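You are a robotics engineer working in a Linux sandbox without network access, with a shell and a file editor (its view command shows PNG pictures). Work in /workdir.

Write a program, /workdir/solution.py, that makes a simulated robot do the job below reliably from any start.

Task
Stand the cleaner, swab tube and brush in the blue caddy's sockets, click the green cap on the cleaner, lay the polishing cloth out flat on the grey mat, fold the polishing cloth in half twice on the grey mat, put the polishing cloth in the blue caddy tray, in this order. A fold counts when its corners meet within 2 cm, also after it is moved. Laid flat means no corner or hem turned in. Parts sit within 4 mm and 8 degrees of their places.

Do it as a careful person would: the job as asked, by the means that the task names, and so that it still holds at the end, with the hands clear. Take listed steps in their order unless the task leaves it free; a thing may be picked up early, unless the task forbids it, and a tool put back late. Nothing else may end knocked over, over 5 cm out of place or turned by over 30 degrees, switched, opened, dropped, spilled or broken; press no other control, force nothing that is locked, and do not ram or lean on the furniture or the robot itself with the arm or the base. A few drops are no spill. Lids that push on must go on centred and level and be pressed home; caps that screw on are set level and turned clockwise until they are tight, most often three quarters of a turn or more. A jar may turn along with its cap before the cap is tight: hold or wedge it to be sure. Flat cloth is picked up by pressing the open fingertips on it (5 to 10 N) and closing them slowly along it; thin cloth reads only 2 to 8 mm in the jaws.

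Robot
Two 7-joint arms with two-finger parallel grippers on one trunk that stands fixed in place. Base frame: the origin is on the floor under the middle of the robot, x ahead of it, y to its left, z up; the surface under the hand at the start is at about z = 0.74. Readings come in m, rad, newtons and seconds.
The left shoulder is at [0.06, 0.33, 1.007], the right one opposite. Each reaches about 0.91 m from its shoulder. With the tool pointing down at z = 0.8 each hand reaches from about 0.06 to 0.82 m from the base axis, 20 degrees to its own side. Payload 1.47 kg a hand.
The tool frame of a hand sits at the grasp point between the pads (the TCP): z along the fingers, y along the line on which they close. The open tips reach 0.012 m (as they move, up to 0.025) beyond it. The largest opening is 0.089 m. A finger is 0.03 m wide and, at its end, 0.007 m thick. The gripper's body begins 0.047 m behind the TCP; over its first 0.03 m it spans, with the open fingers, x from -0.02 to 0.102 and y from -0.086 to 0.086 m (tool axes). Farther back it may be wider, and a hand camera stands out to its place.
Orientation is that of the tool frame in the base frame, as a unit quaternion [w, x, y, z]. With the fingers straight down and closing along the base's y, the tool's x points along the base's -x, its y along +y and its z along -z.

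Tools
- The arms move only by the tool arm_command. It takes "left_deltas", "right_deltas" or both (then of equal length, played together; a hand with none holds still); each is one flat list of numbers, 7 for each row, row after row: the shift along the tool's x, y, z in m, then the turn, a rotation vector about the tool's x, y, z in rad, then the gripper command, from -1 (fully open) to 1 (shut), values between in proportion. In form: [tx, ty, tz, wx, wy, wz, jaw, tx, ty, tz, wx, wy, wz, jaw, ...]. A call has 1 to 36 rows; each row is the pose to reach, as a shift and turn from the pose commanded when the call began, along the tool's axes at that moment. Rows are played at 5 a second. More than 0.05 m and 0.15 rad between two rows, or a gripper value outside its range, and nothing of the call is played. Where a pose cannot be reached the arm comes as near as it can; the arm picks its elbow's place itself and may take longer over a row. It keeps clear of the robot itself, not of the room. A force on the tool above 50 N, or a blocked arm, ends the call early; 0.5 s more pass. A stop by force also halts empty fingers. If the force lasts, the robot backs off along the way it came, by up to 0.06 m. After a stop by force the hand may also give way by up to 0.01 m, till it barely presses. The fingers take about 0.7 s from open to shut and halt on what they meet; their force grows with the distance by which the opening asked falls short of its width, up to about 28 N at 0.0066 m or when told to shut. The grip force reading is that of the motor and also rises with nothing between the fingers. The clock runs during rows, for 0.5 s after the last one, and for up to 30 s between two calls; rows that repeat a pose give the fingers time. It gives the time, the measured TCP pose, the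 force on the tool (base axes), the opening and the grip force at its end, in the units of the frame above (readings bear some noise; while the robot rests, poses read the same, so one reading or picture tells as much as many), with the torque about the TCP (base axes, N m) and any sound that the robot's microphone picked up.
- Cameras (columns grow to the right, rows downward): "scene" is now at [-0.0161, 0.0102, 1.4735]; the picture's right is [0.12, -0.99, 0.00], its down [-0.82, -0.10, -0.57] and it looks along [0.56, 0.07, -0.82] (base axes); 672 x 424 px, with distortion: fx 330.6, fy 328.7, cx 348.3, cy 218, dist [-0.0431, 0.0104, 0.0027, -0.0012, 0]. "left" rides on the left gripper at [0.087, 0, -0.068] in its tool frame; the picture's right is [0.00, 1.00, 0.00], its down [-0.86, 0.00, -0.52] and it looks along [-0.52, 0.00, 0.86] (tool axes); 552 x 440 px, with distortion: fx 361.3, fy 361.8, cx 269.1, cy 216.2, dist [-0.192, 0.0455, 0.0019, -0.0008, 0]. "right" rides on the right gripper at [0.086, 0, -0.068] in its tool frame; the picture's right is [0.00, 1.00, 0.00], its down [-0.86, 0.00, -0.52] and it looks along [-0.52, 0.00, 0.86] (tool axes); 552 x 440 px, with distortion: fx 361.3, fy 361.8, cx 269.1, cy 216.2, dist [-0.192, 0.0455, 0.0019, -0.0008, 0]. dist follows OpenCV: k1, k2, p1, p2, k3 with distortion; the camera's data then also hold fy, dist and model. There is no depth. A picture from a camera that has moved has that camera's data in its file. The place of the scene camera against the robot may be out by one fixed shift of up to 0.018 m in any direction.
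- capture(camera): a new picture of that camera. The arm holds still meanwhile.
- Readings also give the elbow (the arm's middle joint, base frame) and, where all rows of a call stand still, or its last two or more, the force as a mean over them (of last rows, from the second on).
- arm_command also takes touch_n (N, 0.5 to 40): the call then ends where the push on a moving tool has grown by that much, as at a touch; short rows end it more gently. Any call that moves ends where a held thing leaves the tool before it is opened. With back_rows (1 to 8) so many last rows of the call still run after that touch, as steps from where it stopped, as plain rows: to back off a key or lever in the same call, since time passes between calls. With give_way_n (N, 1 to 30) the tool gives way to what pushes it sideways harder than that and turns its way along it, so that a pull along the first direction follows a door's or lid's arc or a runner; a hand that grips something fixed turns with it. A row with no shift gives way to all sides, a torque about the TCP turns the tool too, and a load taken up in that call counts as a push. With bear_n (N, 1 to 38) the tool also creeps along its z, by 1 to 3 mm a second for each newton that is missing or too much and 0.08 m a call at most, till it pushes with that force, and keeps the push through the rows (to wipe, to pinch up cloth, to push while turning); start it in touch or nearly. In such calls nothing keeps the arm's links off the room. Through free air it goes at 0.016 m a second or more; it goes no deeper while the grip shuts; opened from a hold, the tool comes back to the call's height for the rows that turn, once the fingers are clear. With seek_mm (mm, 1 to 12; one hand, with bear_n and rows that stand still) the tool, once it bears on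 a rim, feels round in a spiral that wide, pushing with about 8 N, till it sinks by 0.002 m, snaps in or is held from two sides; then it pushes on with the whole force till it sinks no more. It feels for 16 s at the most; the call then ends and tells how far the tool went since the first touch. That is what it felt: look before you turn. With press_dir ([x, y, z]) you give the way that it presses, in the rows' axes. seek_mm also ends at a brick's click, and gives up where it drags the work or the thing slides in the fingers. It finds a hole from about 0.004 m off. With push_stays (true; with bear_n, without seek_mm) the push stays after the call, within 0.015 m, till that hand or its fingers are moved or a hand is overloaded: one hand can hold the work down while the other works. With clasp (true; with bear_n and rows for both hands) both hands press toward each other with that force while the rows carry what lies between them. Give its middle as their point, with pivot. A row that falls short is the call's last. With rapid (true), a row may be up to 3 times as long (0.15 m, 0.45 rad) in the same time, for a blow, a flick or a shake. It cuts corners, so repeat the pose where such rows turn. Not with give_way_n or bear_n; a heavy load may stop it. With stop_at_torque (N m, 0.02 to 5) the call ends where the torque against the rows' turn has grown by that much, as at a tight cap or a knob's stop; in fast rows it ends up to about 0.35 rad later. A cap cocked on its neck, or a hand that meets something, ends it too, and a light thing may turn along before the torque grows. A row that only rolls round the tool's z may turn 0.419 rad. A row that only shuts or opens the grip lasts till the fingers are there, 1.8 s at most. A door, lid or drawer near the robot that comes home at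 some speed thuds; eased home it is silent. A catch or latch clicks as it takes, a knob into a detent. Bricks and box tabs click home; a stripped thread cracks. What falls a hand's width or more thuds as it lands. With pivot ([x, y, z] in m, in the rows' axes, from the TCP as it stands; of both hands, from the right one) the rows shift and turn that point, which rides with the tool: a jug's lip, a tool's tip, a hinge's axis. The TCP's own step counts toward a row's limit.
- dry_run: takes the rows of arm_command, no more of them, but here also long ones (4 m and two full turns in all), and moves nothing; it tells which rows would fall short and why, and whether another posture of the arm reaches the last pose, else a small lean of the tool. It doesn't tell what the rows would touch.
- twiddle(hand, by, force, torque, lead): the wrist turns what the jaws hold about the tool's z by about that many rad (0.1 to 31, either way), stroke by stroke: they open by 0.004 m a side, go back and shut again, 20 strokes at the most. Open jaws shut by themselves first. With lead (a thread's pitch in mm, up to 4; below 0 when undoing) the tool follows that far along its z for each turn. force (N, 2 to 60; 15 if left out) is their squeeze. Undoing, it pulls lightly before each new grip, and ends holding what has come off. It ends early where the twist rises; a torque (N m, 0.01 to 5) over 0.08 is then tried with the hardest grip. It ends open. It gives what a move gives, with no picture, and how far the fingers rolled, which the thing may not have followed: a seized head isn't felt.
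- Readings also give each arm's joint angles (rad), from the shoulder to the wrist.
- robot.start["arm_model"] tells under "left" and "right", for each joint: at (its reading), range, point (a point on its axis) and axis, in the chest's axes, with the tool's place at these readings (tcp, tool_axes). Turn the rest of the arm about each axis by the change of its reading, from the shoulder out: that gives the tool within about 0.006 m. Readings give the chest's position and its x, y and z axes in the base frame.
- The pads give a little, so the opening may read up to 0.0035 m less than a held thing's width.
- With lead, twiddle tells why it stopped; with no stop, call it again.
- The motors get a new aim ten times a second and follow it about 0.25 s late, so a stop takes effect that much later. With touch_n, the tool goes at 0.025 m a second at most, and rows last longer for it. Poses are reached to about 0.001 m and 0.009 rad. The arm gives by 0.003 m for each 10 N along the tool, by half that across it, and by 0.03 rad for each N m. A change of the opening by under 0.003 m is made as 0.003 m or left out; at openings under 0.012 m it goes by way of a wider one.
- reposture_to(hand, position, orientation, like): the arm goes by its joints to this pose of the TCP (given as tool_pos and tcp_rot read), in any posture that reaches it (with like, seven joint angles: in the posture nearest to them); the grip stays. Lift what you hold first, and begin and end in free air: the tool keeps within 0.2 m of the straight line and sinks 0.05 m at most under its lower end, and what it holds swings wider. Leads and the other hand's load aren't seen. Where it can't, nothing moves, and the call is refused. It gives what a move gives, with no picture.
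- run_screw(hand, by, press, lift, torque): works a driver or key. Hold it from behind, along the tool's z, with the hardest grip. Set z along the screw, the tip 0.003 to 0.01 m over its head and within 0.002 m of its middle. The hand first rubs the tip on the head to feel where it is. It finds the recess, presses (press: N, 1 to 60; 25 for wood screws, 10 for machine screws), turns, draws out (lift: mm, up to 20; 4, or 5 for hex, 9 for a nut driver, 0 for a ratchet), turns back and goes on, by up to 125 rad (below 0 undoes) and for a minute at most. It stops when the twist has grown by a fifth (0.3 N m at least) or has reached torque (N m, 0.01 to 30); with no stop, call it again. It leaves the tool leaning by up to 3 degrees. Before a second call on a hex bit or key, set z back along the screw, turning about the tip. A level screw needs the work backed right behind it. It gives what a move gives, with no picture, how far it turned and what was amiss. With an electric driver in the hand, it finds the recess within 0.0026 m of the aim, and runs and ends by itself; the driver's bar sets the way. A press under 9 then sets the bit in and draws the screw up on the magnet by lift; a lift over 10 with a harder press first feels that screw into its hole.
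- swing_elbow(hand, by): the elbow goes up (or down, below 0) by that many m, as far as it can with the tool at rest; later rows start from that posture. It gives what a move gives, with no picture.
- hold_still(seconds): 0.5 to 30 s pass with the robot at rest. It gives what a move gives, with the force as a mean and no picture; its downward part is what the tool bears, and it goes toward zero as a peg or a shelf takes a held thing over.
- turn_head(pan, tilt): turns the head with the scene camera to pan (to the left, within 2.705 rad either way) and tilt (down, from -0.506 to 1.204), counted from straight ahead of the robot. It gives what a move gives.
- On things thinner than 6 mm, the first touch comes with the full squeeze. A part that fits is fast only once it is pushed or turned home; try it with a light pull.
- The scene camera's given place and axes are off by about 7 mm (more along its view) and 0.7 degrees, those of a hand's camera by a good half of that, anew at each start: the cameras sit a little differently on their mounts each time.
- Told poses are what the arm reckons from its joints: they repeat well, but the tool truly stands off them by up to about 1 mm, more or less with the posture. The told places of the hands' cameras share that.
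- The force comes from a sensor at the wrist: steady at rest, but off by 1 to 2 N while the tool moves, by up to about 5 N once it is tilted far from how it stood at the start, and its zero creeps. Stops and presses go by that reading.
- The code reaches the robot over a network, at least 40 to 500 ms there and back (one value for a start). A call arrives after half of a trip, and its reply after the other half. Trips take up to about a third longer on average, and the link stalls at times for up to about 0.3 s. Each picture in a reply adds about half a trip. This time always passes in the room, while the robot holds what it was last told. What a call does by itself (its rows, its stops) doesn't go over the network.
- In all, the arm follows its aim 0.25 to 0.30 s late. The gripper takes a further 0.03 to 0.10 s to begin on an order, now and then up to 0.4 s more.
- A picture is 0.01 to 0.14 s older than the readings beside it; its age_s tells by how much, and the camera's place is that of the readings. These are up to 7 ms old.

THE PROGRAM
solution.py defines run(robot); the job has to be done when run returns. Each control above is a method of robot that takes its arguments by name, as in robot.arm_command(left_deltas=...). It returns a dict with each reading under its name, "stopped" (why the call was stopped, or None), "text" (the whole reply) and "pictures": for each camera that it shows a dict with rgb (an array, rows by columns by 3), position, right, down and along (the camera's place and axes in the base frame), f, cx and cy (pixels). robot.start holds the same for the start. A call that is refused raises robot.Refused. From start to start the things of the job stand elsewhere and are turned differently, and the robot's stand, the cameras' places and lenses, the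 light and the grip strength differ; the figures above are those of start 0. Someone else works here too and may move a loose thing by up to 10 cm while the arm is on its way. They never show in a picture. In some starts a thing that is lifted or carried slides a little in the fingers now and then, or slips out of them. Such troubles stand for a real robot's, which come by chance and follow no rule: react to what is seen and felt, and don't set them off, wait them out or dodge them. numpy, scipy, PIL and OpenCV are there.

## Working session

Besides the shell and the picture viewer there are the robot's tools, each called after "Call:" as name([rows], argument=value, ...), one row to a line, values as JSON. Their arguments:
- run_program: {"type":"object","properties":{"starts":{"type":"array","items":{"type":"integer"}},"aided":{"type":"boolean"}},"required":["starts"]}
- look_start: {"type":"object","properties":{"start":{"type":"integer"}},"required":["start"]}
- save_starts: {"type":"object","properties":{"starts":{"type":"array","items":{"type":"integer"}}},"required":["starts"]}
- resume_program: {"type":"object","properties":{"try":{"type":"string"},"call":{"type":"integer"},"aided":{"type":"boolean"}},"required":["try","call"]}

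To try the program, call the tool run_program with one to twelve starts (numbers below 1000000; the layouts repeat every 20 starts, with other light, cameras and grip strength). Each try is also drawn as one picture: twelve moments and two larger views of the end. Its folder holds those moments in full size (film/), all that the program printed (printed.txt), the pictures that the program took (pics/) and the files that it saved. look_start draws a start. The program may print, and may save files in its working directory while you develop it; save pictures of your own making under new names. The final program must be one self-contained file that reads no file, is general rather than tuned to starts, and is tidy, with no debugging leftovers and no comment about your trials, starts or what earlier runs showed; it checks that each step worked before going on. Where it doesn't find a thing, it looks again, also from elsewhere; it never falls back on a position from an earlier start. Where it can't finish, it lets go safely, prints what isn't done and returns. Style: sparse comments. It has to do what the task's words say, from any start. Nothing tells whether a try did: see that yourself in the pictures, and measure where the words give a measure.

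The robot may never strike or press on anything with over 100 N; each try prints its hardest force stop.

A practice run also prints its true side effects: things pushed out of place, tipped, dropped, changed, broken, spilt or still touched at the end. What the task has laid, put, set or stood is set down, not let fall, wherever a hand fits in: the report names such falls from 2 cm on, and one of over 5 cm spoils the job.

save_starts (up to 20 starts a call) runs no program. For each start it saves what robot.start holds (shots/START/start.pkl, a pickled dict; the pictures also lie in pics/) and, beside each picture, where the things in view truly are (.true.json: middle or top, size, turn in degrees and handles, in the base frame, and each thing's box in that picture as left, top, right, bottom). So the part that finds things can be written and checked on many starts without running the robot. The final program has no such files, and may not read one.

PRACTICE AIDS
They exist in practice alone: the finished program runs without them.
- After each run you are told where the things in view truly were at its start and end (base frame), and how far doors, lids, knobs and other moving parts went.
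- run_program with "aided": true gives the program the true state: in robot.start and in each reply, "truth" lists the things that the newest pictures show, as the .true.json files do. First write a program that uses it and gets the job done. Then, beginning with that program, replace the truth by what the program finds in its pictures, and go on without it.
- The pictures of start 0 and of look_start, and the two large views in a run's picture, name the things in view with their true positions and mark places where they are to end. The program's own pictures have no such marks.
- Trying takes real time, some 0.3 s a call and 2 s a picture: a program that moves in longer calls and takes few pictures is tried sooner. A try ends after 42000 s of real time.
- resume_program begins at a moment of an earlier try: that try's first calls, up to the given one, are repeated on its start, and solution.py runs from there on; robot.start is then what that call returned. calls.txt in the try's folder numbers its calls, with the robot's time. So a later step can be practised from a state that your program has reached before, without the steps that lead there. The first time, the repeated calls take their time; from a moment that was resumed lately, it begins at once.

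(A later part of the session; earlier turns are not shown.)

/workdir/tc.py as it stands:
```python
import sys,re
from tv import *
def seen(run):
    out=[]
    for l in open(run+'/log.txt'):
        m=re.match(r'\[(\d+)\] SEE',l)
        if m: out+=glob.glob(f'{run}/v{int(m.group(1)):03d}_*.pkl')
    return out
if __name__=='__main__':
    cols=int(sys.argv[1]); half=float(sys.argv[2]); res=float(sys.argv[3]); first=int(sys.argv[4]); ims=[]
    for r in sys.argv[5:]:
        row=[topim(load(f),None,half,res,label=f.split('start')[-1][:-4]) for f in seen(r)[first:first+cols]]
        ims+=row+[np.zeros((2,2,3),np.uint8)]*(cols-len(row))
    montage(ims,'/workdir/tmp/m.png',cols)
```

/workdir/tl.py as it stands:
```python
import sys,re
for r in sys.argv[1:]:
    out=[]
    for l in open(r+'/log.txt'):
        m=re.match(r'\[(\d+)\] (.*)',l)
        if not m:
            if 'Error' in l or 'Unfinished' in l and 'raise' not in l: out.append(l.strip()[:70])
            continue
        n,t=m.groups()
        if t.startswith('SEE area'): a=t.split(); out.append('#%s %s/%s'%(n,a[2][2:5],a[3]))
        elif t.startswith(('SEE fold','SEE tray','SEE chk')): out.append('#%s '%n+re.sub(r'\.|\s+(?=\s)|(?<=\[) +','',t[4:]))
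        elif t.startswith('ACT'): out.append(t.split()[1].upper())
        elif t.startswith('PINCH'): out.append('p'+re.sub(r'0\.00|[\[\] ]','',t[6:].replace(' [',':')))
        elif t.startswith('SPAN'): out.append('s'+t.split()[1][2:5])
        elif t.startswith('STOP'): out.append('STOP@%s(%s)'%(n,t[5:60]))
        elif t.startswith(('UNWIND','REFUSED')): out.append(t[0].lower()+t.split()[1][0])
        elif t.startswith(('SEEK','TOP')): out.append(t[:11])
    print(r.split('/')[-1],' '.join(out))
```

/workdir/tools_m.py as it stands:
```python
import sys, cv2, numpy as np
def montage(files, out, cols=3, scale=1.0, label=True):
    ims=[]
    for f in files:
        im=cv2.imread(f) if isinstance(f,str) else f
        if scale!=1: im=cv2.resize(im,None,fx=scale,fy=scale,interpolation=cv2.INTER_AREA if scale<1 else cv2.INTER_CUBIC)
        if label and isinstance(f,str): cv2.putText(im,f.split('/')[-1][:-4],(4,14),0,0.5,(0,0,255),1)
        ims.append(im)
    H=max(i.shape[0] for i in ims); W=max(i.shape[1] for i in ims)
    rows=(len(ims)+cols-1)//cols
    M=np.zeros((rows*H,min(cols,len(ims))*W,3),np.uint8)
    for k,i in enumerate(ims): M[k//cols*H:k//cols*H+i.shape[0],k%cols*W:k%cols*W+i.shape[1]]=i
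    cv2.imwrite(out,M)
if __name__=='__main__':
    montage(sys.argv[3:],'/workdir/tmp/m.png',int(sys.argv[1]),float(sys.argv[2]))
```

Call:
run_program(starts=[1,2,3,5,9,12,13,14,16,18,19,0], aided=true)

```text
start 1: the program ran to its end; ended at 577 s after 171 calls; force stops 0; side effects: none; picture: runs/023_start1/film.png
truly, at the start (base frame, m): screen cleaner middle [0.389, -0.086, 0.791], turned -120.0 degrees; swab tube middle [0.371, -0.373, 0.779], turned -76.0 degrees; dust brush middle [0.379, -0.426, 0.79], turned -94.0 degrees; cleaner cap middle [0.375, -0.236, 0.754], turned -48.0 degrees; polishing cloth middle [0.466, 0.209, 0.756], its own corners [[0.438, 0.166, 0.741], [0.502, 0.13, 0.755], [0.538, 0.319, 0.741], [0.4, 0.211, 0.743]], 27% lying open; grey mat top [0.52, -0.01, 0.74], turned -90.0 degrees; blue caddy tray top [0.525, -0.315, 0.744], turned -90.0 degrees; cleaning caddy middle [0.553, -0.315, 0.756], turned -90.0 degrees; dead battery middle [0.416, 0.388, 0.742], turned -90.0 degrees; smartphone cover middle [0.435, 0.47, 0.744], turned -90.0 degrees
truly, at the end (base frame, m): swab tube middle [0.371, -0.373, 0.779], turned -76.0 degrees; dust brush middle [0.379, -0.426, 0.79], turned -94.0 degrees; cleaner cap middle [0.375, -0.236, 0.754], turned -48.0 degrees; polishing cloth middle [0.491, 0.012, 0.747], its own corners [[0.353, -0.127, 0.741], [0.367, 0.163, 0.746], [0.55, 0.152, 0.749], [0.557, -0.13, 0.747]], 77% lying open; grey mat top [0.52, -0.01, 0.74], turned -90.0 degrees; blue caddy tray top [0.525, -0.315, 0.744], turned -90.0 degrees; bench supply middle [0.546, -0.58, 0.81], turned -90.0 degrees; cleaning caddy middle [0.553, -0.315, 0.756], turned -90.0 degrees; red test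 lead middle [0.38, -0.616, 0.743]; black test lead middle [0.275, -0.616, 0.743]

start 2: the program ran to its end; ended at 428 s after 129 calls; force stops 0; side effects: none; picture: runs/023_start2/film.png
truly, at the start (base frame, m): screen cleaner middle [0.334, -0.077, 0.791], turned -174.0 degrees; swab tube middle [0.319, 0.025, 0.779], turned 59.0 degrees; dust brush middle [0.353, -0.272, 0.79], turned -119.0 degrees; cleaner cap middle [0.386, -0.149, 0.754], turned 160.0 degrees; polishing cloth middle [0.481, 0.357, 0.756], its own corners [[0.452, 0.328, 0.741], [0.505, 0.28, 0.752], [0.574, 0.447, 0.741], [0.433, 0.388, 0.741]], 25% lying open; grey mat top [0.52, 0.14, 0.74], turned -90.0 degrees; blue caddy tray top [0.525, -0.165, 0.744], turned -90.0 degrees; cleaning caddy middle [0.553, -0.165, 0.756], turned -90.0 degrees; bench supply middle [0.546, -0.43, 0.81], turned -90.0 degrees; dead battery middle [0.416, 0.538, 0.742], turned -90.0 degrees; red test lead middle [0.38, -0.466, 0.743]
truly, at the end (base frame, m): screen cleaner middle [0.334, -0.077, 0.791], turned -174.0 degrees; swab tube middle [0.351, -0.02, 0.754], turned -115.0 degrees; dust brush middle [0.353, -0.272, 0.79], turned -119.0 degrees; cleaner cap middle [0.386, -0.149, 0.754], turned 160.0 degrees; polishing cloth middle [0.611, 0.154, 0.75], its own corners [[0.639, 0.329, 0.752], [0.57, 0.069, 0.742], [0.535, 0.001, 0.747], [0.562, 0.16, 0.741]], 29% lying open; grey mat top [0.52, 0.14, 0.74], turned -90.0 degrees; blue caddy tray top [0.525, -0.165, 0.744], turned -90.0 degrees; bench supply middle [0.546, -0.43, 0.81], turned -90.0 degrees; cleaning caddy middle [0.553, -0.165, 0.756], turned -90.0 degrees; red test lead middle [0.38, -0.466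, 0.743]; black test lead middle [0.275, -0.466, 0.743]

start 3: the program ran to its end; ended at 466 s after 134 calls; force stops 0; side effects: none; picture: runs/023_start3/film.png
truly, at the start (base frame, m): screen cleaner middle [0.314, -0.329, 0.791], turned 24.0 degrees; swab tube middle [0.331, -0.442, 0.779], turned 94.0 degrees; dust brush middle [0.327, -0.396, 0.79], turned -88.0 degrees; polishing cloth middle [0.501, 0.234, 0.756], its own corners [[0.453, 0.215, 0.741], [0.491, 0.149, 0.754], [0.616, 0.293, 0.741], [0.463, 0.289, 0.741]], 26% lying open; grey mat top [0.47, -0.01, 0.74], turned -90.0 degrees; blue caddy tray top [0.475, -0.315, 0.744], turned -90.0 degrees; cleaning caddy middle [0.503, -0.315, 0.756], turned -90.0 degrees; bench supply middle [0.496, -0.58, 0.81], turned -90.0 degrees; red test lead middle [0.33, -0.616, 0.743]
truly, at the end (base frame, m): screen cleaner middle [0.314, -0.329, 0.791], turned 24.0 degrees; swab tube middle [0.331, -0.442, 0.779], turned 94.0 degrees; dust brush middle [0.327, -0.396, 0.79], turned -88.0 degrees; cleaner cap middle [0.274, -0.435, 0.754], turned 124.0 degrees; polishing cloth middle [0.44, 0.006, 0.742], its own corners [[0.509, 0.152, 0.745], [0.335, 0.121, 0.767], [0.303, -0.138, 0.741], [0.502, -0.134, 0.743]], 83% lying open; grey mat top [0.47, -0.01, 0.74], turned -90.0 degrees; blue caddy tray top [0.475, -0.315, 0.744], turned -90.0 degrees; bench supply middle [0.496, -0.58, 0.81], turned -90.0 degrees; cleaning caddy middle [0.503, -0.315, 0.756], turned -90.0 degrees; red test lead middle [0.33, -0.616, 0.743]; black test lead middle [0.225, -0.616, 0.743]; bench meter middle [0.5, -0.75, 0.79], turned -90.0 degrees

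start 5: the program ran to its end; ended at 506 s after 160 calls; force stops 0; side effects: none; picture: runs/023_start5/film.png
truly, at the start (base frame, m): screen cleaner middle [0.325, -0.28, 0.791], turned -158.0 degrees; swab tube middle [0.302, -0.218, 0.779], turned -124.0 degrees; dust brush middle [0.33, -0.348, 0.79], turned -97.0 degrees; cleaner cap middle [0.314, -0.416, 0.754], turned 96.0 degrees; polishing cloth middle [0.446, 0.241, 0.756], its own corners [[0.394, 0.224, 0.741], [0.415, 0.157, 0.748], [0.576, 0.285, 0.741], [0.393, 0.288, 0.741]], 29% lying open; grey mat top [0.47, -0.01, 0.74], turned -90.0 degrees; blue caddy tray top [0.475, -0.315, 0.744], turned -90.0 degrees; cleaning caddy middle [0.503, -0.315, 0.756], turned -90.0 degrees; bench supply middle [0.496, -0.58, 0.81], turned -90.0 degrees; red test lead middle [0.33, -0.616, 0.743]
truly, at the end (base frame, m): screen cleaner middle [0.325, -0.28, 0.791], turned -158.0 degrees; swab tube middle [0.302, -0.218, 0.779], turned -124.0 degrees; dust brush middle [0.33, -0.348, 0.79], turned -97.0 degrees; cleaner cap middle [0.314, -0.416, 0.754], turned 96.0 degrees; polishing cloth middle [0.51, 0.002, 0.747], its own corners [[0.443, -0.109, 0.76], [0.358, 0.04, 0.758], [0.599, 0.164, 0.741], [0.513, -0.016, 0.743]], 56% lying open; grey mat top [0.47, -0.01, 0.74], turned -90.0 degrees; blue caddy tray top [0.475, -0.315, 0.744], turned -90.0 degrees; bench supply middle [0.496, -0.58, 0.81], turned -90.0 degrees; cleaning caddy middle [0.503, -0.315, 0.756], turned -90.0 degrees; red test lead middle [0.33, -0.616, 0.743]; black test lead middle [0.225, -0.616, 0.743]; bench meter middle [0.5, -0.75, 0.79], turned -90.0 degrees

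start 9: the program ran to its end; ended at 510 s after 161 calls; force stops 0; side effects: none; picture: runs/023_start9/film.png
truly, at the start (base frame, m): screen cleaner middle [0.386, -0.17, 0.791], turned -119.0 degrees; swab tube middle [0.34, -0.36, 0.779], turned 8.0 degrees; dust brush middle [0.347, -0.302, 0.79], turned -75.0 degrees; cleaner cap middle [0.37, -0.23, 0.754], turned 20.0 degrees; polishing cloth middle [0.462, 0.274, 0.757], its own corners [[0.43, 0.241, 0.741], [0.48, 0.194, 0.757], [0.569, 0.355, 0.741], [0.412, 0.306, 0.744]], 26% lying open; grey mat top [0.52, 0.04, 0.74], turned -90.0 degrees; blue caddy tray top [0.525, -0.265, 0.744], turned -90.0 degrees; cleaning caddy middle [0.553, -0.265, 0.756], turned -90.0 degrees; bench supply middle [0.546, -0.53, 0.81], turned -90.0 degrees; dead battery middle [0.416, 0.438, 0.742], turned -90.0 degrees; red test lead middle [0.38, -0.566, 0.743]
truly, at the end (base frame, m): screen cleaner middle [0.386, -0.17, 0.791], turned -119.0 degrees; swab tube middle [0.34, -0.36, 0.779], turned 8.0 degrees; dust brush middle [0.347, -0.302, 0.79], turned -75.0 degrees; cleaner cap middle [0.37, -0.23, 0.754], turned 20.0 degrees; polishing cloth middle [0.484, 0.133, 0.747], its own corners [[0.391, 0.085, 0.748], [0.416, 0.2, 0.741], [0.415, 0.2, 0.743], [0.444, 0.152, 0.751]], 28% lying open; grey mat top [0.52, 0.04, 0.74], turned -90.0 degrees; blue caddy tray top [0.525, -0.265, 0.744], turned -90.0 degrees; bench supply middle [0.546, -0.53, 0.81], turned -90.0 degrees; cleaning caddy middle [0.553, -0.265, 0.756], turned -90.0 degrees; red test lead middle [0.38, -0.566, 0.743]; black test lead middle [0.275, -0.566, 0.743]

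start 12: the program ran to its end; ended at 457 s after 136 calls; force stops 0; side effects: none; picture: runs/023_start12/film.png
truly, at the start (base frame, m): screen cleaner middle [0.412, -0.252, 0.791], turned -108.0 degrees; swab tube middle [0.41, -0.394, 0.779], turned -85.0 degrees; dust brush middle [0.439, -0.466, 0.79], turned -92.0 degrees; cleaner cap middle [0.419, -0.32, 0.754], turned -71.0 degrees; polishing cloth middle [0.569, 0.145, 0.756], its own corners [[0.523, 0.128, 0.741], [0.561, 0.062, 0.753], [0.688, 0.193, 0.741], [0.523, 0.198, 0.741]], 28% lying open; grey mat top [0.57, -0.06, 0.74], turned -90.0 degrees; blue caddy tray top [0.575, -0.365, 0.744], turned -90.0 degrees; cleaning caddy middle [0.603, -0.365, 0.756], turned -90.0 degrees; bench supply middle [0.596, -0.63, 0.81], turned -90.0 degrees; red test lead middle [0.43, -0.666, 0.743]; dead battery middle [0.466, 0.338, 0.742], turned -90.0 degrees; black test lead middle [0.325, -0.666, 0.743]; bench meter middle [0.6, -0.8, 0.79], turned -90.0 degrees; smartphone cover middle [0.485, 0.42, 0.744], turned -90.0 degrees
truly, at the end (base frame, m): screen cleaner middle [0.412, -0.252, 0.791], turned -108.0 degrees; swab tube middle [0.41, -0.394, 0.779], turned -85.0 degrees; dust brush middle [0.439, -0.466, 0.79], turned -92.0 degrees; cleaner cap middle [0.419, -0.32, 0.754], turned -71.0 degrees; polishing cloth middle [0.589, -0.026, 0.743], its own corners [[0.624, 0.086, 0.753], [0.454, 0.123, 0.741], [0.458, -0.172, 0.746], [0.663, -0.146, 0.743]], 80% lying open; grey mat top [0.57, -0.06, 0.74], turned -90.0 degrees; blue caddy tray top [0.575, -0.365, 0.744], turned -90.0 degrees; bench supply middle [0.596, -0.63, 0.81], turned -90.0 degrees; black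 test lead middle [0.325, -0.666, 0.743]; red test lead middle [0.43, -0.666, 0.743]; cleaning caddy middle [0.603, -0.365, 0.756], turned -90.0 degrees

start 13: the program ran to its end; ended at 472 s after 160 calls; force stops 0; side effects: none; picture: runs/023_start13/film.png
truly, at the start (base frame, m): screen cleaner middle [0.357, -0.076, 0.791], turned -83.0 degrees; swab tube middle [0.359, -0.183, 0.779], turned -101.0 degrees; dust brush middle [0.357, -0.243, 0.79], turned -53.0 degrees; cleaner cap middle [0.387, -0.132, 0.754], turned -86.0 degrees; polishing cloth middle [0.511, 0.389, 0.757], its own corners [[0.469, 0.345, 0.741], [0.538, 0.306, 0.756], [0.598, 0.487, 0.741], [0.444, 0.405, 0.755]], 30% lying open; grey mat top [0.52, 0.14, 0.74], turned -90.0 degrees; blue caddy tray top [0.525, -0.165, 0.744], turned -90.0 degrees; cleaning caddy middle [0.553, -0.165, 0.756], turned -90.0 degrees; bench supply middle [0.546, -0.43, 0.81], turned -90.0 degrees; red test lead middle [0.38, -0.466, 0.743]; dead battery middle [0.416, 0.538, 0.742], turned -90.0 degrees; black test lead middle [0.275, -0.466, 0.743]
truly, at the end (base frame, m): screen cleaner middle [0.357, -0.076, 0.791], turned -83.0 degrees; swab tube middle [0.359, -0.183, 0.779], turned -101.0 degrees; dust brush middle [0.357, -0.243, 0.79], turned -53.0 degrees; cleaner cap middle [0.387, -0.132, 0.754], turned -86.0 degrees; polishing cloth middle [0.496, 0.249, 0.745], its own corners [[0.441, 0.323, 0.757], [0.433, 0.338, 0.748], [0.425, 0.309, 0.743], [0.428, 0.307, 0.741]], 27% lying open; grey mat top [0.52, 0.14, 0.74], turned -90.0 degrees; blue caddy tray top [0.525, -0.165, 0.744], turned -90.0 degrees; bench supply middle [0.546, -0.43, 0.81],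 turned -90.0 degrees; cleaning caddy middle [0.553, -0.165, 0.756], turned -90.0 degrees; red test lead middle [0.38, -0.466, 0.743]; black test lead middle [0.275, -0.466, 0.743]

start 14: the program ran to its end; ended at 508 s after 157 calls; force stops 0; side effects: none; picture: runs/023_start14/film.png
truly, at the start (base frame, m): screen cleaner middle [0.404, -0.188, 0.791], turned 57.0 degrees; swab tube middle [0.403, -0.3, 0.779], turned 142.0 degrees; dust brush middle [0.419, -0.243, 0.79], turned -64.0 degrees; cleaner cap middle [0.38, -0.392, 0.754], turned -8.0 degrees; polishing cloth middle [0.618, 0.264, 0.757], its own corners [[0.553, 0.256, 0.741], [0.587, 0.181, 0.747], [0.701, 0.295, 0.741], [0.577, 0.323, 0.741]], 25% lying open; grey mat top [0.57, 0.04, 0.74], turned -90.0 degrees; blue caddy tray top [0.575, -0.265, 0.744], turned -90.0 degrees; cleaning caddy middle [0.603, -0.265, 0.756], turned -90.0 degrees; bench supply middle [0.596, -0.53, 0.81], turned -90.0 degrees; red test lead middle [0.43, -0.566, 0.743]; black test lead middle [0.325, -0.566, 0.743]; dead battery middle [0.466, 0.438, 0.742], turned -90.0 degrees
truly, at the end (base frame, m): screen cleaner middle [0.404, -0.188, 0.791], turned 57.0 degrees; swab tube middle [0.403, -0.3, 0.779], turned 142.0 degrees; dust brush middle [0.419, -0.243, 0.79], turned -64.0 degrees; cleaner cap middle [0.38, -0.392, 0.754], turned -8.0 degrees; polishing cloth middle [0.617, 0.072, 0.747], its own corners [[0.668, 0.149, 0.762], [0.678, -0.036, 0.752], [0.548, -0.058, 0.742], [0.475, 0.157, 0.741]], 56% lying open; grey mat top [0.57, 0.04, 0.74], turned -90.0 degrees; blue caddy tray top [0.575, -0.265, 0.744], turned -90.0 degrees; bench supply middle [0.596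, -0.53, 0.81], turned -90.0 degrees; black test lead middle [0.325, -0.566, 0.743]; red test lead middle [0.43, -0.566, 0.743]; cleaning caddy middle [0.603, -0.265, 0.756], turned -90.0 degrees

start 16: the program ran to its end; ended at 492 s after 146 calls; force stops 0; side effects: none; picture: runs/023_start16/film.png
truly, at the start (base frame, m): screen cleaner middle [0.325, -0.229, 0.791], turned -148.0 degrees; swab tube middle [0.385, -0.298, 0.779], turned -95.0 degrees; dust brush middle [0.368, -0.363, 0.79], turned -102.0 degrees; cleaner cap middle [0.32, -0.323, 0.754], turned -164.0 degrees; polishing cloth middle [0.554, 0.275, 0.757], its own corners [[0.495, 0.247, 0.741], [0.53, 0.18, 0.749], [0.641, 0.332, 0.741], [0.504, 0.343, 0.765]], 32% lying open; grey mat top [0.52, 0.04, 0.74], turned -90.0 degrees; blue caddy tray top [0.525, -0.265, 0.744], turned -90.0 degrees; cleaning caddy middle [0.553, -0.265, 0.756], turned -90.0 degrees; bench supply middle [0.546, -0.53, 0.81], turned -90.0 degrees; red test lead middle [0.38, -0.566, 0.743]
truly, at the end (base frame, m): screen cleaner middle [0.325, -0.229, 0.791], turned -148.0 degrees; swab tube middle [0.385, -0.298, 0.779], turned -95.0 degrees; dust brush middle [0.368, -0.363, 0.79], turned -102.0 degrees; cleaner cap middle [0.32, -0.323, 0.754], turned -164.0 degrees; polishing cloth middle [0.535, -0.006, 0.746], its own corners [[0.485, 0.075, 0.741], [0.474, 0.072, 0.741], [0.463, 0.066, 0.744], [0.472, 0.063, 0.741]], 27% lying open; grey mat top [0.52, 0.04, 0.74], turned -90.0 degrees; blue caddy tray top [0.525, -0.265, 0.744], turned -90.0 degrees; bench supply middle [0.546, -0.53, 0.81], turned -90.0 degrees; cleaning caddy middle [0.553, -0.265, 0.756],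 turned -90.0 degrees; red test lead middle [0.38, -0.566, 0.743]; black test lead middle [0.275, -0.566, 0.743]

start 18: the program ran to its end; ended at 552 s after 165 calls; force stops 0; side effects: none; picture: runs/023_start18/film.png
truly, at the start (base frame, m): screen cleaner middle [0.438, -0.236, 0.791], turned 112.0 degrees; swab tube middle [0.461, -0.131, 0.779], turned 27.0 degrees; dust brush middle [0.444, -0.293, 0.79], turned -79.0 degrees; cleaner cap middle [0.457, -0.349, 0.754], turned -131.0 degrees; polishing cloth middle [0.703, 0.346, 0.756], its own corners [[0.658, 0.314, 0.741], [0.714, 0.262, 0.747], [0.808, 0.425, 0.741], [0.655, 0.374, 0.741]], 27% lying open; grey mat top [0.62, 0.09, 0.74], turned -90.0 degrees; blue caddy tray top [0.625, -0.215, 0.744], turned -90.0 degrees; cleaning caddy middle [0.653, -0.215, 0.756], turned -90.0 degrees; bench supply middle [0.646, -0.48, 0.81], turned -90.0 degrees; black test lead middle [0.375, -0.516, 0.743]
truly, at the end (base frame, m): screen cleaner middle [0.438, -0.236, 0.791], turned 112.0 degrees; swab tube middle [0.461, -0.131, 0.779], turned 27.0 degrees; dust brush middle [0.444, -0.293, 0.79], turned -79.0 degrees; cleaner cap middle [0.457, -0.349, 0.754], turned -131.0 degrees; polishing cloth middle [0.596, 0.18, 0.745], its own corners [[0.529, 0.244, 0.743], [0.531, 0.242, 0.741], [0.531, 0.258, 0.755], [0.534, 0.265, 0.744]], 27% lying open; grey mat top [0.62, 0.09, 0.74], turned -90.0 degrees; blue caddy tray top [0.625, -0.215, 0.744], turned -90.0 degrees; black test lead middle [0.375, -0.516, 0.743]; red test lead middle [0.48, -0.516, 0.743]; bench supply middle [0.646, -0.48, 0.81], turned -90.0 degrees; cleaning caddy middle [0.653, -0.215, 0.756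], turned -90.0 degrees

start 19: the program ran to its end; ended at 465 s after 137 calls; force stops 0; side effects: none; picture: runs/023_start19/film.png
truly, at the start (base frame, m): screen cleaner middle [0.417, -0.118, 0.791], turned 22.0 degrees; swab tube middle [0.368, 0.069, 0.779], turned -60.0 degrees; dust brush middle [0.444, -0.301, 0.79], turned -62.0 degrees; cleaner cap middle [0.359, -0.153, 0.754], turned -97.0 degrees; polishing cloth middle [0.552, 0.302, 0.756], its own corners [[0.516, 0.27, 0.741], [0.572, 0.221, 0.753], [0.653, 0.388, 0.741], [0.495, 0.334, 0.741]], 25% lying open; grey mat top [0.57, 0.09, 0.74], turned -90.0 degrees; blue caddy tray top [0.575, -0.215, 0.744], turned -90.0 degrees; dead battery middle [0.466, 0.488, 0.742], turned -90.0 degrees; cleaning caddy middle [0.603, -0.215, 0.756], turned -90.0 degrees; smartphone cover middle [0.485, 0.57, 0.744], turned -90.0 degrees; coil plate middle [0.605, 0.57, 0.743], turned -90.0 degrees; bench supply middle [0.596, -0.48, 0.81], turned -90.0 degrees
truly, at the end (base frame, m): screen cleaner middle [0.417, -0.118, 0.791], turned 22.0 degrees; swab tube middle [0.579, -0.084, 0.754], turned -82.0 degrees; dust brush middle [0.444, -0.301, 0.79], turned -62.0 degrees; cleaner cap middle [0.359, -0.153, 0.754], turned -97.0 degrees; polishing cloth middle [0.553, 0.043, 0.745], its own corners [[0.476, 0.113, 0.744], [0.495, 0.116, 0.741], [0.51, 0.129, 0.741], [0.5, 0.131, 0.743]], 27% lying open; grey mat top [0.57, 0.09, 0.74], turned -90.0 degrees; blue caddy tray top [0.575, -0.215, 0.744], turned -90.0 degrees; bench supply middle [0.596, -0.48, 0.81], turned -90.0 degrees; red test lead middle [0.43, -0.516, 0.743]; black test lead middle [0.325, -0.516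, 0.743]; cleaning caddy middle [0.603, -0.215, 0.756], turned -90.0 degrees

start 0: the program ran to its end; ended at 440 s after 140 calls; force stops 0; side effects: none; picture: runs/023_start0/film.png
truly, at the start (base frame, m): screen cleaner middle [0.37, -0.151, 0.791], turned -142.0 degrees; swab tube middle [0.369, -0.209, 0.779], turned -95.0 degrees; dust brush middle [0.379, -0.258, 0.79], turned -109.0 degrees; cleaner cap middle [0.378, -0.349, 0.754], turned -97.0 degrees; polishing cloth middle [0.536, 0.263, 0.756], its own corners [[0.495, 0.224, 0.741], [0.555, 0.179, 0.755], [0.592, 0.328, 0.743], [0.468, 0.287, 0.741]], 27% lying open; grey mat top [0.52, 0.04, 0.74], turned -90.0 degrees; blue caddy tray top [0.525, -0.265, 0.744], turned -90.0 degrees; cleaning caddy middle [0.553, -0.265, 0.756], turned -90.0 degrees; bench supply middle [0.546, -0.53, 0.81], turned -90.0 degrees
truly, at the end (base frame, m): screen cleaner middle [0.37, -0.151, 0.791], turned -142.0 degrees; swab tube middle [0.369, -0.209, 0.779], turned -95.0 degrees; dust brush middle [0.379, -0.258, 0.79], turned -109.0 degrees; cleaner cap middle [0.378, -0.349, 0.754], turned -97.0 degrees; polishing cloth middle [0.533, 0.02, 0.747], its own corners [[0.437, 0.047, 0.741], [0.606, 0.137, 0.754], [0.565, 0.15, 0.741], [0.448, 0.048, 0.741]], 35% lying open; grey mat top [0.52, 0.04, 0.74], turned -90.0 degrees; blue caddy tray top [0.525, -0.265, 0.744], turned -90.0 degrees; bench supply middle [0.546, -0.53, 0.81], turned -90.0 degrees; cleaning caddy middle [0.553, -0.265, 0.756], turned -90.0 degrees; red test lead middle [0.38, -0.566, 0.743]; black test lead middle [0.275, -0.566, 0.743]
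```

```bash
cd /workdir; python tl.py runs/023_* | sed 's/<run_path>.Unfinished: the cloth is//'; grep DRY runs/023_start1/log.txt | cut -c1-330
```

```text
023_start0 #25 023/0.27 OPEN p0:24 p0:32 s217 #42 040/0.47 OPEN p0:24 p0:24 s268 #59 044/0.51 OPEN p0:4 p0:24 s242 #76 045/0.52 HEM p0:24,16 s242 #86 072/0.82 HEM p0:24,24 s219 #96 072/0.83 WIPE #104 085/0.97 WIPE #110 085/0.98 SHIFT ur #117 085/0.98 p0:24,24 s242 #129 fold1 00438 05 [282 6 293 11] [288 287] z [8 6 4 13] [290 139 301 142] T10 #132 chkshut 045 [252 13 280 18] [267 265] z [7 6 4 13] 00051 pmid:19 #134 chkmid 046 [259 14 289 19] [276 272] z [7 6 4 13] pend:19 #140 fold2 00297 035 [11 192 45 155] [164 182] z [1 14 1 1] [140 246 100 165]
023_start1 #32 023/0.27 OPEN p0:24 p0:19 s251 #49 054/0.63 HEM p0:24,24 s256 #59 067/0.78 WIPE ul #67 060/0.7 HEM p0:17,67 s230 #77 071/0.81 HEM p0:24,19 s231 #87 067/0.77 WIPE #93 068/0.77 WIPE #99 068/0.78 HEM ul p0:17,31 s257 #111 067/0.77 WIPE #117 074/0.85 SMOOTH STOP@117(press None) #122 072/0.83 WIPE #128 072/0.83 HEM p0:24,24 s251 #138 065/0.75 WIPE #144 078/0.89 WIPE ur #152 079/0.9 SMOOTH #161 079/0.91 HEM p0:24,17 s262 #171 067/0.77  not laid flat
023_start12 #25 023/0.28 OPEN ul p0:23 p0:23 s224 #44 057/0.67 HEM p0:23,23 s249 #54 073/0.84 WIPE #60 084/0.96 p0:23,23 s242 #72 fold1 00437 05 [12 292 4 285] [293 284] z [1 1 3 7] [284 144 297 142] T10 #75 chkshut 045 [12 265 3 258] [266 257] z [1 1 3 8] 00053 pmid:23 #77 chkmid 045 [12 268 3 261] [269 260] z [1 1 3 8] pend:23 #83 fold2 00224 026 [11 4 13 10] [9 14] z [2 2 4 1] [143 139 148 144] p0:53 p0:21 s214 #102 029/0.34 OPEN p0:23 p0:23 s235 #119 041/0.48 OPEN p0:21 p0:23 s228 #136 069/0.8  not laid flat
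023_start13 ur ul #30 025/0.3 OPEN p0:23 p0:23 s253 #47 050/0.59 HEM p0:23,23 s257 #57 072/0.85 WIPE #63 086/0.98 p0:23,23 s248 #75 fold1 00441 052 [295 8 292 5] [299 288] z [1 2 2 1] [296 140 297 142] T2 p0:43 #80 chktent 038 [228 7 225 4] [231 222] z [1 2 3 1] 00043 #84 fold-tent 00325 038 [227 9 222 4] [230 219] z [1 2 3 1] [227 142 201 144] pmid:0.0132 #88 chkmid 032 [195 13 184 3] [197 182] z [1 3 3 1] pend:43 #94 fold2 00233 027 [20 26 77 33] [51 45] z [1 1 1 1] [176 145 127 134] ul p0:23 p0:23 s263 #113 055/0.64 HEM p0:23,23 s255 #123 072/0.84 WIPE #129 086/0.98 p0:23,23 s245 #141 fold1 00442 052 [297 5 293 5] [298 292] z [1 2 2 1] [294 141 299 143] T4FLAT pscoop:43 #146 chkscoop 046 [283 9 276 4] [284 275] z [35 38 2 1] #149 chkover 023 [67 7 74 5] [70 70] z [32 36 2 1] 00043 #151 chkdown 023 [64 7 66 4] [66 63] z [19 16 2 1] 00043 #154 fold-loose 00234 027 [29 27 31 4] [31 32] z [22 6 2 1] [161 146 154 127] #160 fold2 00237 027 [26 19 30 4] [25 32] z [17 8 3 1] [162 147 153 132]
023_start14 ur #26 021/0.25 OPEN p0:35 p0:16 s240 #43 048/0.57 HEM p0:24,24 s262 #53 073/0.84 WIPE #59 087/0.98 p0:24,24 s245 #71 fold1 00440 051 [295 9 291 5] [299 287] z [1 2 2 1] [295 140 290 141] T4 pscoop:19 #76 chkscoop 048 [294 37 283 4] [297 280] z [1 34 2 1] #79 chkover 03 [153 120 82 5] [157 80] z [3 48 2 1] 00019 #81 chkdown 03 [153 115 74 4] [157 74] z [3 29 2 1] 00019 #84 fold-loose 00267 031 [153 161 8 4] [157 11] z [3 5 1 1] [189 160 145 143] #90 fold2 00263 031 [145 155 7 5] [151 11] z [1 5 1 1] [185 159 144 142] p0:19 p0:24 s288 #107 057/0.66 HEM p0:24,0.0 #113 055/0.63 HEM p0:29,24 s170 #123 057/0.67 OPEN p0:24 p0:32 s212 #140 045/0.52 OPEN p0:24 p0:19 s228 #157 048/0.56  not laid flat
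023_start16 ur #26 027/0.32 OPEN p0:31 p0:2 s220 #43 052/0.61 HEM p0:23,27 s261 #53 073/0.85 WIPE #59 086/0.99 p0:23,23 s244 #71 fold1 00443 05 [295 8 283 5] [291 287] z [1 3 3 1] [293 142 296 142] T2LOW p0:43 #76 chktent 041 [255 9 242 4] [251 246] z [1 3 3 1] 00043 #80 fold-tent 00368 042 [255 9 242 5] [251 246] z [1 3 3 1] [252 143 229 144] pmid:35 #84 chkmid 033 [211 8 198 5] [206 203] z [1 3 3 1] pend:35 #90 fold2 00228 026 [3 11 5 11] [10 13] z [7 6 10 9] [152 146 146 141] p0:23 p0:2 s291 #107 049/0.57 HEM p0:23,23 s256 #117 071/0.81 WIPE #123 087/0.98 p0:23,23 s248 #135 fold1 00444 05 [ 5 293 5 291] [296 288] z [1 1 4 2] [294 130 298 146] T10 #138 chkshut 044 [ 6 266 3 261] [267 260] z [1 1 4 2] 00035 pmid:27 #140 chkmid 044 [ 6 271 4 267] [273 265] z [1 1 4 2] pend:27 #146 fold2 00231 027 [18 11 13 10] [24 9] z [1 1 4 1] [143 141 148 143]
023_start18 ul ur #31 024/0.27 OPEN p0:32 p0:88 s223 #48 041/0.48 OPEN p0:24 p0:0.0 #63 038/0.44 OPEN p0:24 p0:32 s275 #82 039/0.45 OPEN p0:32 p0:24 s213 #99 040/0.47 OPEN p0:2 p0:24 s309 #116 064/0.74 HEM ur p0:24,24 s240 #128 072/0.83 WIPE #134 084/0.94 p0:2,24 s239 #146 fold1 00436 05 [288 6 291 6] [292 287] z [7 1 1 5] [291 140 291 141] T4FLAT pscoop:64 #151 chkscoop 046 [279 6 282 12] [282 278] z [7 1 18 29] #154 chkover 023 [61 7 58 29] [59 63] z [8 1 9 36] 0006 #156 chkdown 023 [48 8 58 34] [58 53] z [9 1 7 36] 00064 #159 fold-loose 00228 027 [22 4 24 16] [22 23] z [3 1 20 6] [150 150 150 140] #165 fold2 00231 027 [22 3 21 13] [19 23] z [3 1 15 4] [149 149 150 145]
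023_start19 ul #26 022/0.25 OPEN p0:22 p0:07 #41 026/0.31 OPEN p0:22 p0:59 s241 #60 023/0.28 OPEN p0:52 p1:44 s205 #81 024/0.28 OPEN p0:78 p0:22 s289 #98 055/0.64 HEM p0:22,22 s249 #108 071/0.82 WIPE #114 085/0.97 p0:22,22 s247 #126 fold1 00442 05 [ 6 293 5 294] [294 293] z [6 12 7 1] [294 147 296 146] T5 #129 chkshut 046 [ 6 279 6 280] [280 279] z [6 12 7 1] 00059 pmid:59 #131 chkmid 046 [ 5 276 6 278] [277 277] z [5 12 7 1] pend:41 #137 fold2 00240 027 [30 19 20 10] [38 16] z [4 1 1 3] [135 142 128 163]
023_start2 ul #26 021/0.25 OPEN p0:24 p0:19 s233 #43 042/0.49 OPEN p1:29 p0:19 s220 #62 041/0.48 OPEN p0:32 p0:43 s233 #79 060/0.7 HEM p0:36,29 s239 #89 064/0.74 OPEN p0:24 p0:36 s224 #108 031/0.36 OPEN p1:36 p0:36 s228 #129 024/0.29  not laid flat
023_start3 ur #27 022/0.26 OPEN p0:31 p0:19 s246 #44 046/0.54 HEM p0:24,36 s215 #54 047/0.54 OPEN p0:31 p0:19 s227 #71 045/0.53 HEM p0:24,29 s213 ur #83 053/0.61 HEM p0:0.0103,24 s175 #93 056/0.65 OPEN p0:24 p0:24 s251 ur #112 066/0.75 WIPE #118 076/0.87 WIPE #124 084/0.95 HEM p0:19,24 s240 #134 071/0.83  not laid flat
023_start5 ur #28 024/0.29 OPEN p0:19 p0:34 s231 #47 032/0.4 OPEN p0:23 p0:3 s259 #64 056/0.67 HEM p0:23,19 s213 ur #76 068/0.8 WIPE #82 083/0.97 WIPE #88 085/0.99 SHIFT #93 085/0.98 p0:23,23 s246 #105 fold1 00434 049 [292 6 289 5] [293 288] z [6 3 1 2] [288 144 295 143] T4FLAT pscoop:27 #110 chkscoop 044 [269 26 276 5] [270 276] z [34 13 1 2] #113 chkover 024 [37 79 78 5] [38 80] z [38 35 1 2] 00027 #115 chkdown 025 [33 48 66 4] [34 67] z [30 30 1 2] 00027 #118 fold-loose 00209 025 [23 61 69 5] [24 71] z [23 25 1 2] [140 148 128 149] #124 fold2 00208 024 [23 54 68 5] [25 69] z [21 27 1 2] [141 148 127 145] p0:34 p0:23 s245 #141 040/0.47 OPEN p0:23 p0:42 s236 ur #160 047/0.56  not laid flat
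023_start9 ur #26 022/0.26 OPEN p0:23 STOP@30(fell short) STOP@32(fell short) p0:17 s269 ul #47 049/0.57 HEM p0:23,23 s257 #57 072/0.85 WIPE #63 086/1.0 p0:23,23 s245 #75 fold1 00441 051 [295 5 291 2] [296 290] z [1 3 2 1] [293 143 296 141] T5 #78 chkshut 047 [278 5 275 2] [279 274] z [1 3 2 1] 00044 pmid:44 #80 chkmid 045 [269 5 265 2] [270 264] z [1 3 2 1] pend:4 #86 fold2 00235 027 [4 5 14 15] [17 7] z [3 1 1 5] [150 144 136 147] ul p0:23 p1:27 s205 #107 051/0.59 HEM p0:23,23 s217 #117 071/0.82 WIPE ur #125 084/0.96 SMOOTH STOP@128(press None) #130 086/0.99 p0:23,23 s244 #142 fold1 00441 05 [ 7 290 4 286] [290 286] z [1 1 3 3] [285 145 297 145] T4 pscoop:23 #147 chkscoop 048 [42 288 4 275] [288 275] z [6 1 3 32] #150 chkover 028 [111 120 3 80] [118 81] z [11 1 3 55] 00023 #152 chkdown 027 [107 120 3 76] [119 76] z [9 1 3 40] 00023 #155 fold-loose 00242 028 [79 120 3 61] [119 61] z [9 1 3 8] [161 155 133 143] #161 fold2 00243 028 [85 118 2 57] [118 56] z [8 1 3 11] [160 155 133 145]
[25] DRY 0.16 0 None [-0.0008  0.16    0.0003] ght joints allow a turn about the tool's z of: [1.571, -5.061] chest position: [-0.0, -0.0, 1.007] chest axes: [[1.0, 0.0, -0.0001], [0.0, 1.0, 0.0], [0.0001, 0.0, 1.0]] head pan, tilt: [-0.15, 0.967]
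[26] DRY 0.16 0.1 None [0.0004 0.1609 0.0003] 571] right joints allow a turn about the tool's z of: [1.222, -4.887] chest position: [-0.0, -0.0, 1.007] chest axes: [[1.0, 0.0, 0.0], [0.0, 1.0, 0.0], [0.0, 0.0, 1.0]] head pan, tilt: [-0.15, 0.967]
[27] DRY 0.13 0 None [0.0005 0.1294 0.0003] 571] right joints allow a turn about the tool's z of: [1.571, -5.061] chest position: [-0.0, -0.0, 1.007] chest axes: [[1.0, 0.0, 0.0], [0.0, 1.0, 0.0], [0.0, 0.0, 1.0]] head pan, tilt: [-0.15, 0.967]
[28] DRY 0.13 0.1 None [-0.0013  0.1292 -0.0017]  joints allow a turn about the tool's z of: [1.222, -5.061] chest position: [-0.0001, -0.0, 1.007] chest axes: [[1.0, 0.0, 0.0001], [0.0, 1.0, 0.0], [-0.0001, 0.0, 1.0]] head pan, tilt: [-0.15, 0.967]
[29] DRY 0.11 0 None [0.0001 0.1109 0.0011] 571] right joints allow a turn about the tool's z of: [1.571, -5.061] chest position: [-0.0, -0.0, 1.007] chest axes: [[1.0, 0.0, 0.0], [0.0, 1.0, 0.0], [0.0, 0.0, 1.0]] head pan, tilt: [-0.15, 0.967]
[30] DRY 0.11 0.1 None [ 0.0003  0.1094 -0.0001] 571] right joints allow a turn about the tool's z of: [1.222, -5.061] chest position: [-0.0, -0.0, 1.007] chest axes: [[1.0, 0.0, 0.0], [0.0, 1.0, 0.0], [0.0, 0.0, 1.0]] head pan, tilt: [-0.15, 0.967]
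```

```bash
cd /workdir && for s in 16 13 9 19 12 0; do echo "== $s"; grep -h "LOC\|ACT t" runs/023_start$s/log.txt | head -12 | cut -c1-100; done; python tv.py 4 0.15 0.00085 runs/023_start16/v080_left.pkl runs/023_start13/v084_left.pkl runs/023_start16/v090_left.pkl runs/023_start13/v094_left.pkl runs/023_start9/v086_left.pkl runs/023_start19/v137_left.pkl runs/023_start12/v083_left.pkl runs/023_start16/v146_left.pkl
```

```text
== 16
[71] LOC fold1 [[-96, -131], [-95, -123], [-98, 160], [-97, 164]]
[71] ACT t2low
[76] LOC tent [[-79, -113], [-80, -104], [-81, 138], [-81, 142]]
[80] LOC fold-tent [[-79, -113], [-80, -104], [-81, 138], [-80, 142]]
[84] LOC mid [[-70, -93], [-70, -85], [-76, 113], [-76, 118]]
[90] LOC fold2 [[-46, 7], [-51, -3], [-53, 0], [-47, 9]]
[135] LOC fold1 [[-96, -128], [-90, 165], [-92, 168], [-97, -123]]
[135] ACT t10
[138] LOC shut [[-88, -115], [-82, 151], [-83, 152], [-90, -109]]
[140] LOC mid [[-81, -120], [-82, 151], [-84, 153], [-83, -114]]
[146] LOC fold2 [[-35, 36], [-46, 33], [-57, 27], [-48, 24]]
== 13
[75] LOC fold1 [[-99, -134], [-102, -127], [-101, 165], [-99, 161]]
[75] ACT t2
[80] LOC tent [[-74, -103], [-78, -97], [-81, 127], [-80, 125]]
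[84] LOC fold-tent [[-74, -102], [-78, -94], [-81, 127], [-80, 125]]
[88] LOC mid [[-77, -86], [-78, -73], [-80, 111], [-79, 109]]
[94] LOC fold2 [[-50, -7], [-60, -31], [-32, 41], [-49, 13]]
[141] LOC fold1 [[-91, -135], [-92, -130], [-95, 163], [-90, 162]]
[141] ACT t4flat
[146] LOC scoop [[-62, -118], [-62, -110], [-97, 161], [-93, 160]]
[149] LOC over [[-59, 112], [-54, 114], [-97, 162], [-93, 160]]
[151] LOC down [[-66, 107], [-60, 110], [-97, 162], [-93, 161]]
[154] LOC fold-loose [[-77, 175], [-89, 192], [-97, 162], [-93, 161]]
== 9
[75] LOC fold1 [[-98, -132], [-99, -127], [-97, 164], [-99, 163]]
[75] ACT t5
[78] LOC shut [[-88, -126], [-89, -122], [-88, 153], [-90, 152]]
[80] LOC mid [[-89, -119], [-90, -114], [-89, 151], [-91, 150]]
[86] LOC fold2 [[-76, 34], [-77, 29], [-90, 25], [-79, 34]]
[142] LOC fold1 [[-92, -130], [-98, 160], [-101, 160], [-97, -126]]
[142] ACT t4
[147] LOC scoop [[-89, -128], [-98, 160], [-101, 160], [-61, -111]]
[150] LOC over [[-130, 47], [-98, 162], [-100, 161], [-57, 118]]
[152] LOC down [[-134, 43], [-105, 159], [-107, 159], [-59, 113]]
[155] LOC fold-loose [[-134, 43], [-105, 159], [-107, 159], [-83, 103]]
[161] LOC fold2 [[-130, 46], [-105, 161], [-106, 161], [-77, 113]]
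== 19
[126] LOC fold1 [[-95, 163], [-90, -130], [-88, -131], [-92, 163]]
[126] ACT t5
[129] LOC shut [[-82, 153], [-76, -126], [-73, -127], [-79, 153]]
[131] LOC mid [[-81, 152], [-75, -124], [-72, -125], [-78, 153]]
[137] LOC fold2 [[-94, 23], [-75, 26], [-60, 39], [-70, 41]]
== 12
[72] LOC fold1 [[-99, -136], [-97, 156], [-100, 157], [-105, -128]]
[72] ACT t10
[75] LOC shut [[-88, -127], [-92, 138], [-94, 139], [-93, -119]]
[77] LOC mid [[-85, -126], [-93, 142], [-95, 143], [-90, -118]]
[83] LOC fold2 [[-48, 19], [-45, 21], [-57, 18], [-53, 9]]
== 0
[129] LOC fold1 [[-90, 154], [-88, 159], [-88, -134], [-90, -128]]
[129] ACT t10
[132] LOC shut [[-86, 135], [-83, 148], [-84, -132], [-83, -117]]
[134] LOC mid [[-88, 140], [-83, 153], [-84, -136], [-84, -119]]
[140] LOC fold2 [[-83, 7], [86, 97], [45, 110], [-72, 8]]
```

View /workdir/tmp/m.png

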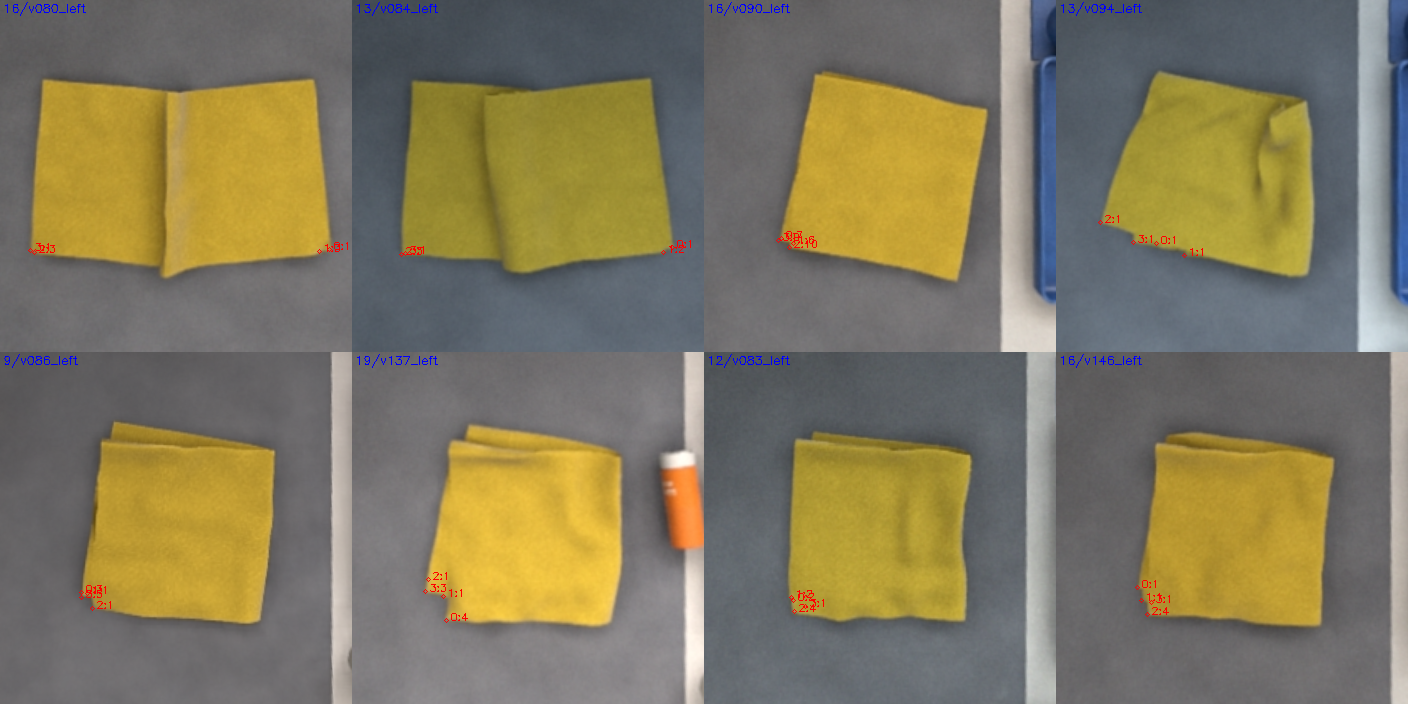

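```bash
cd /workdir
python tc.py 11 0.23 0.0033 1 runs/023_start2 runs/023_start18 runs/023_start19 runs/023_start0 runs/023_start3 runs/023_start1
```

```text
(no output)
```

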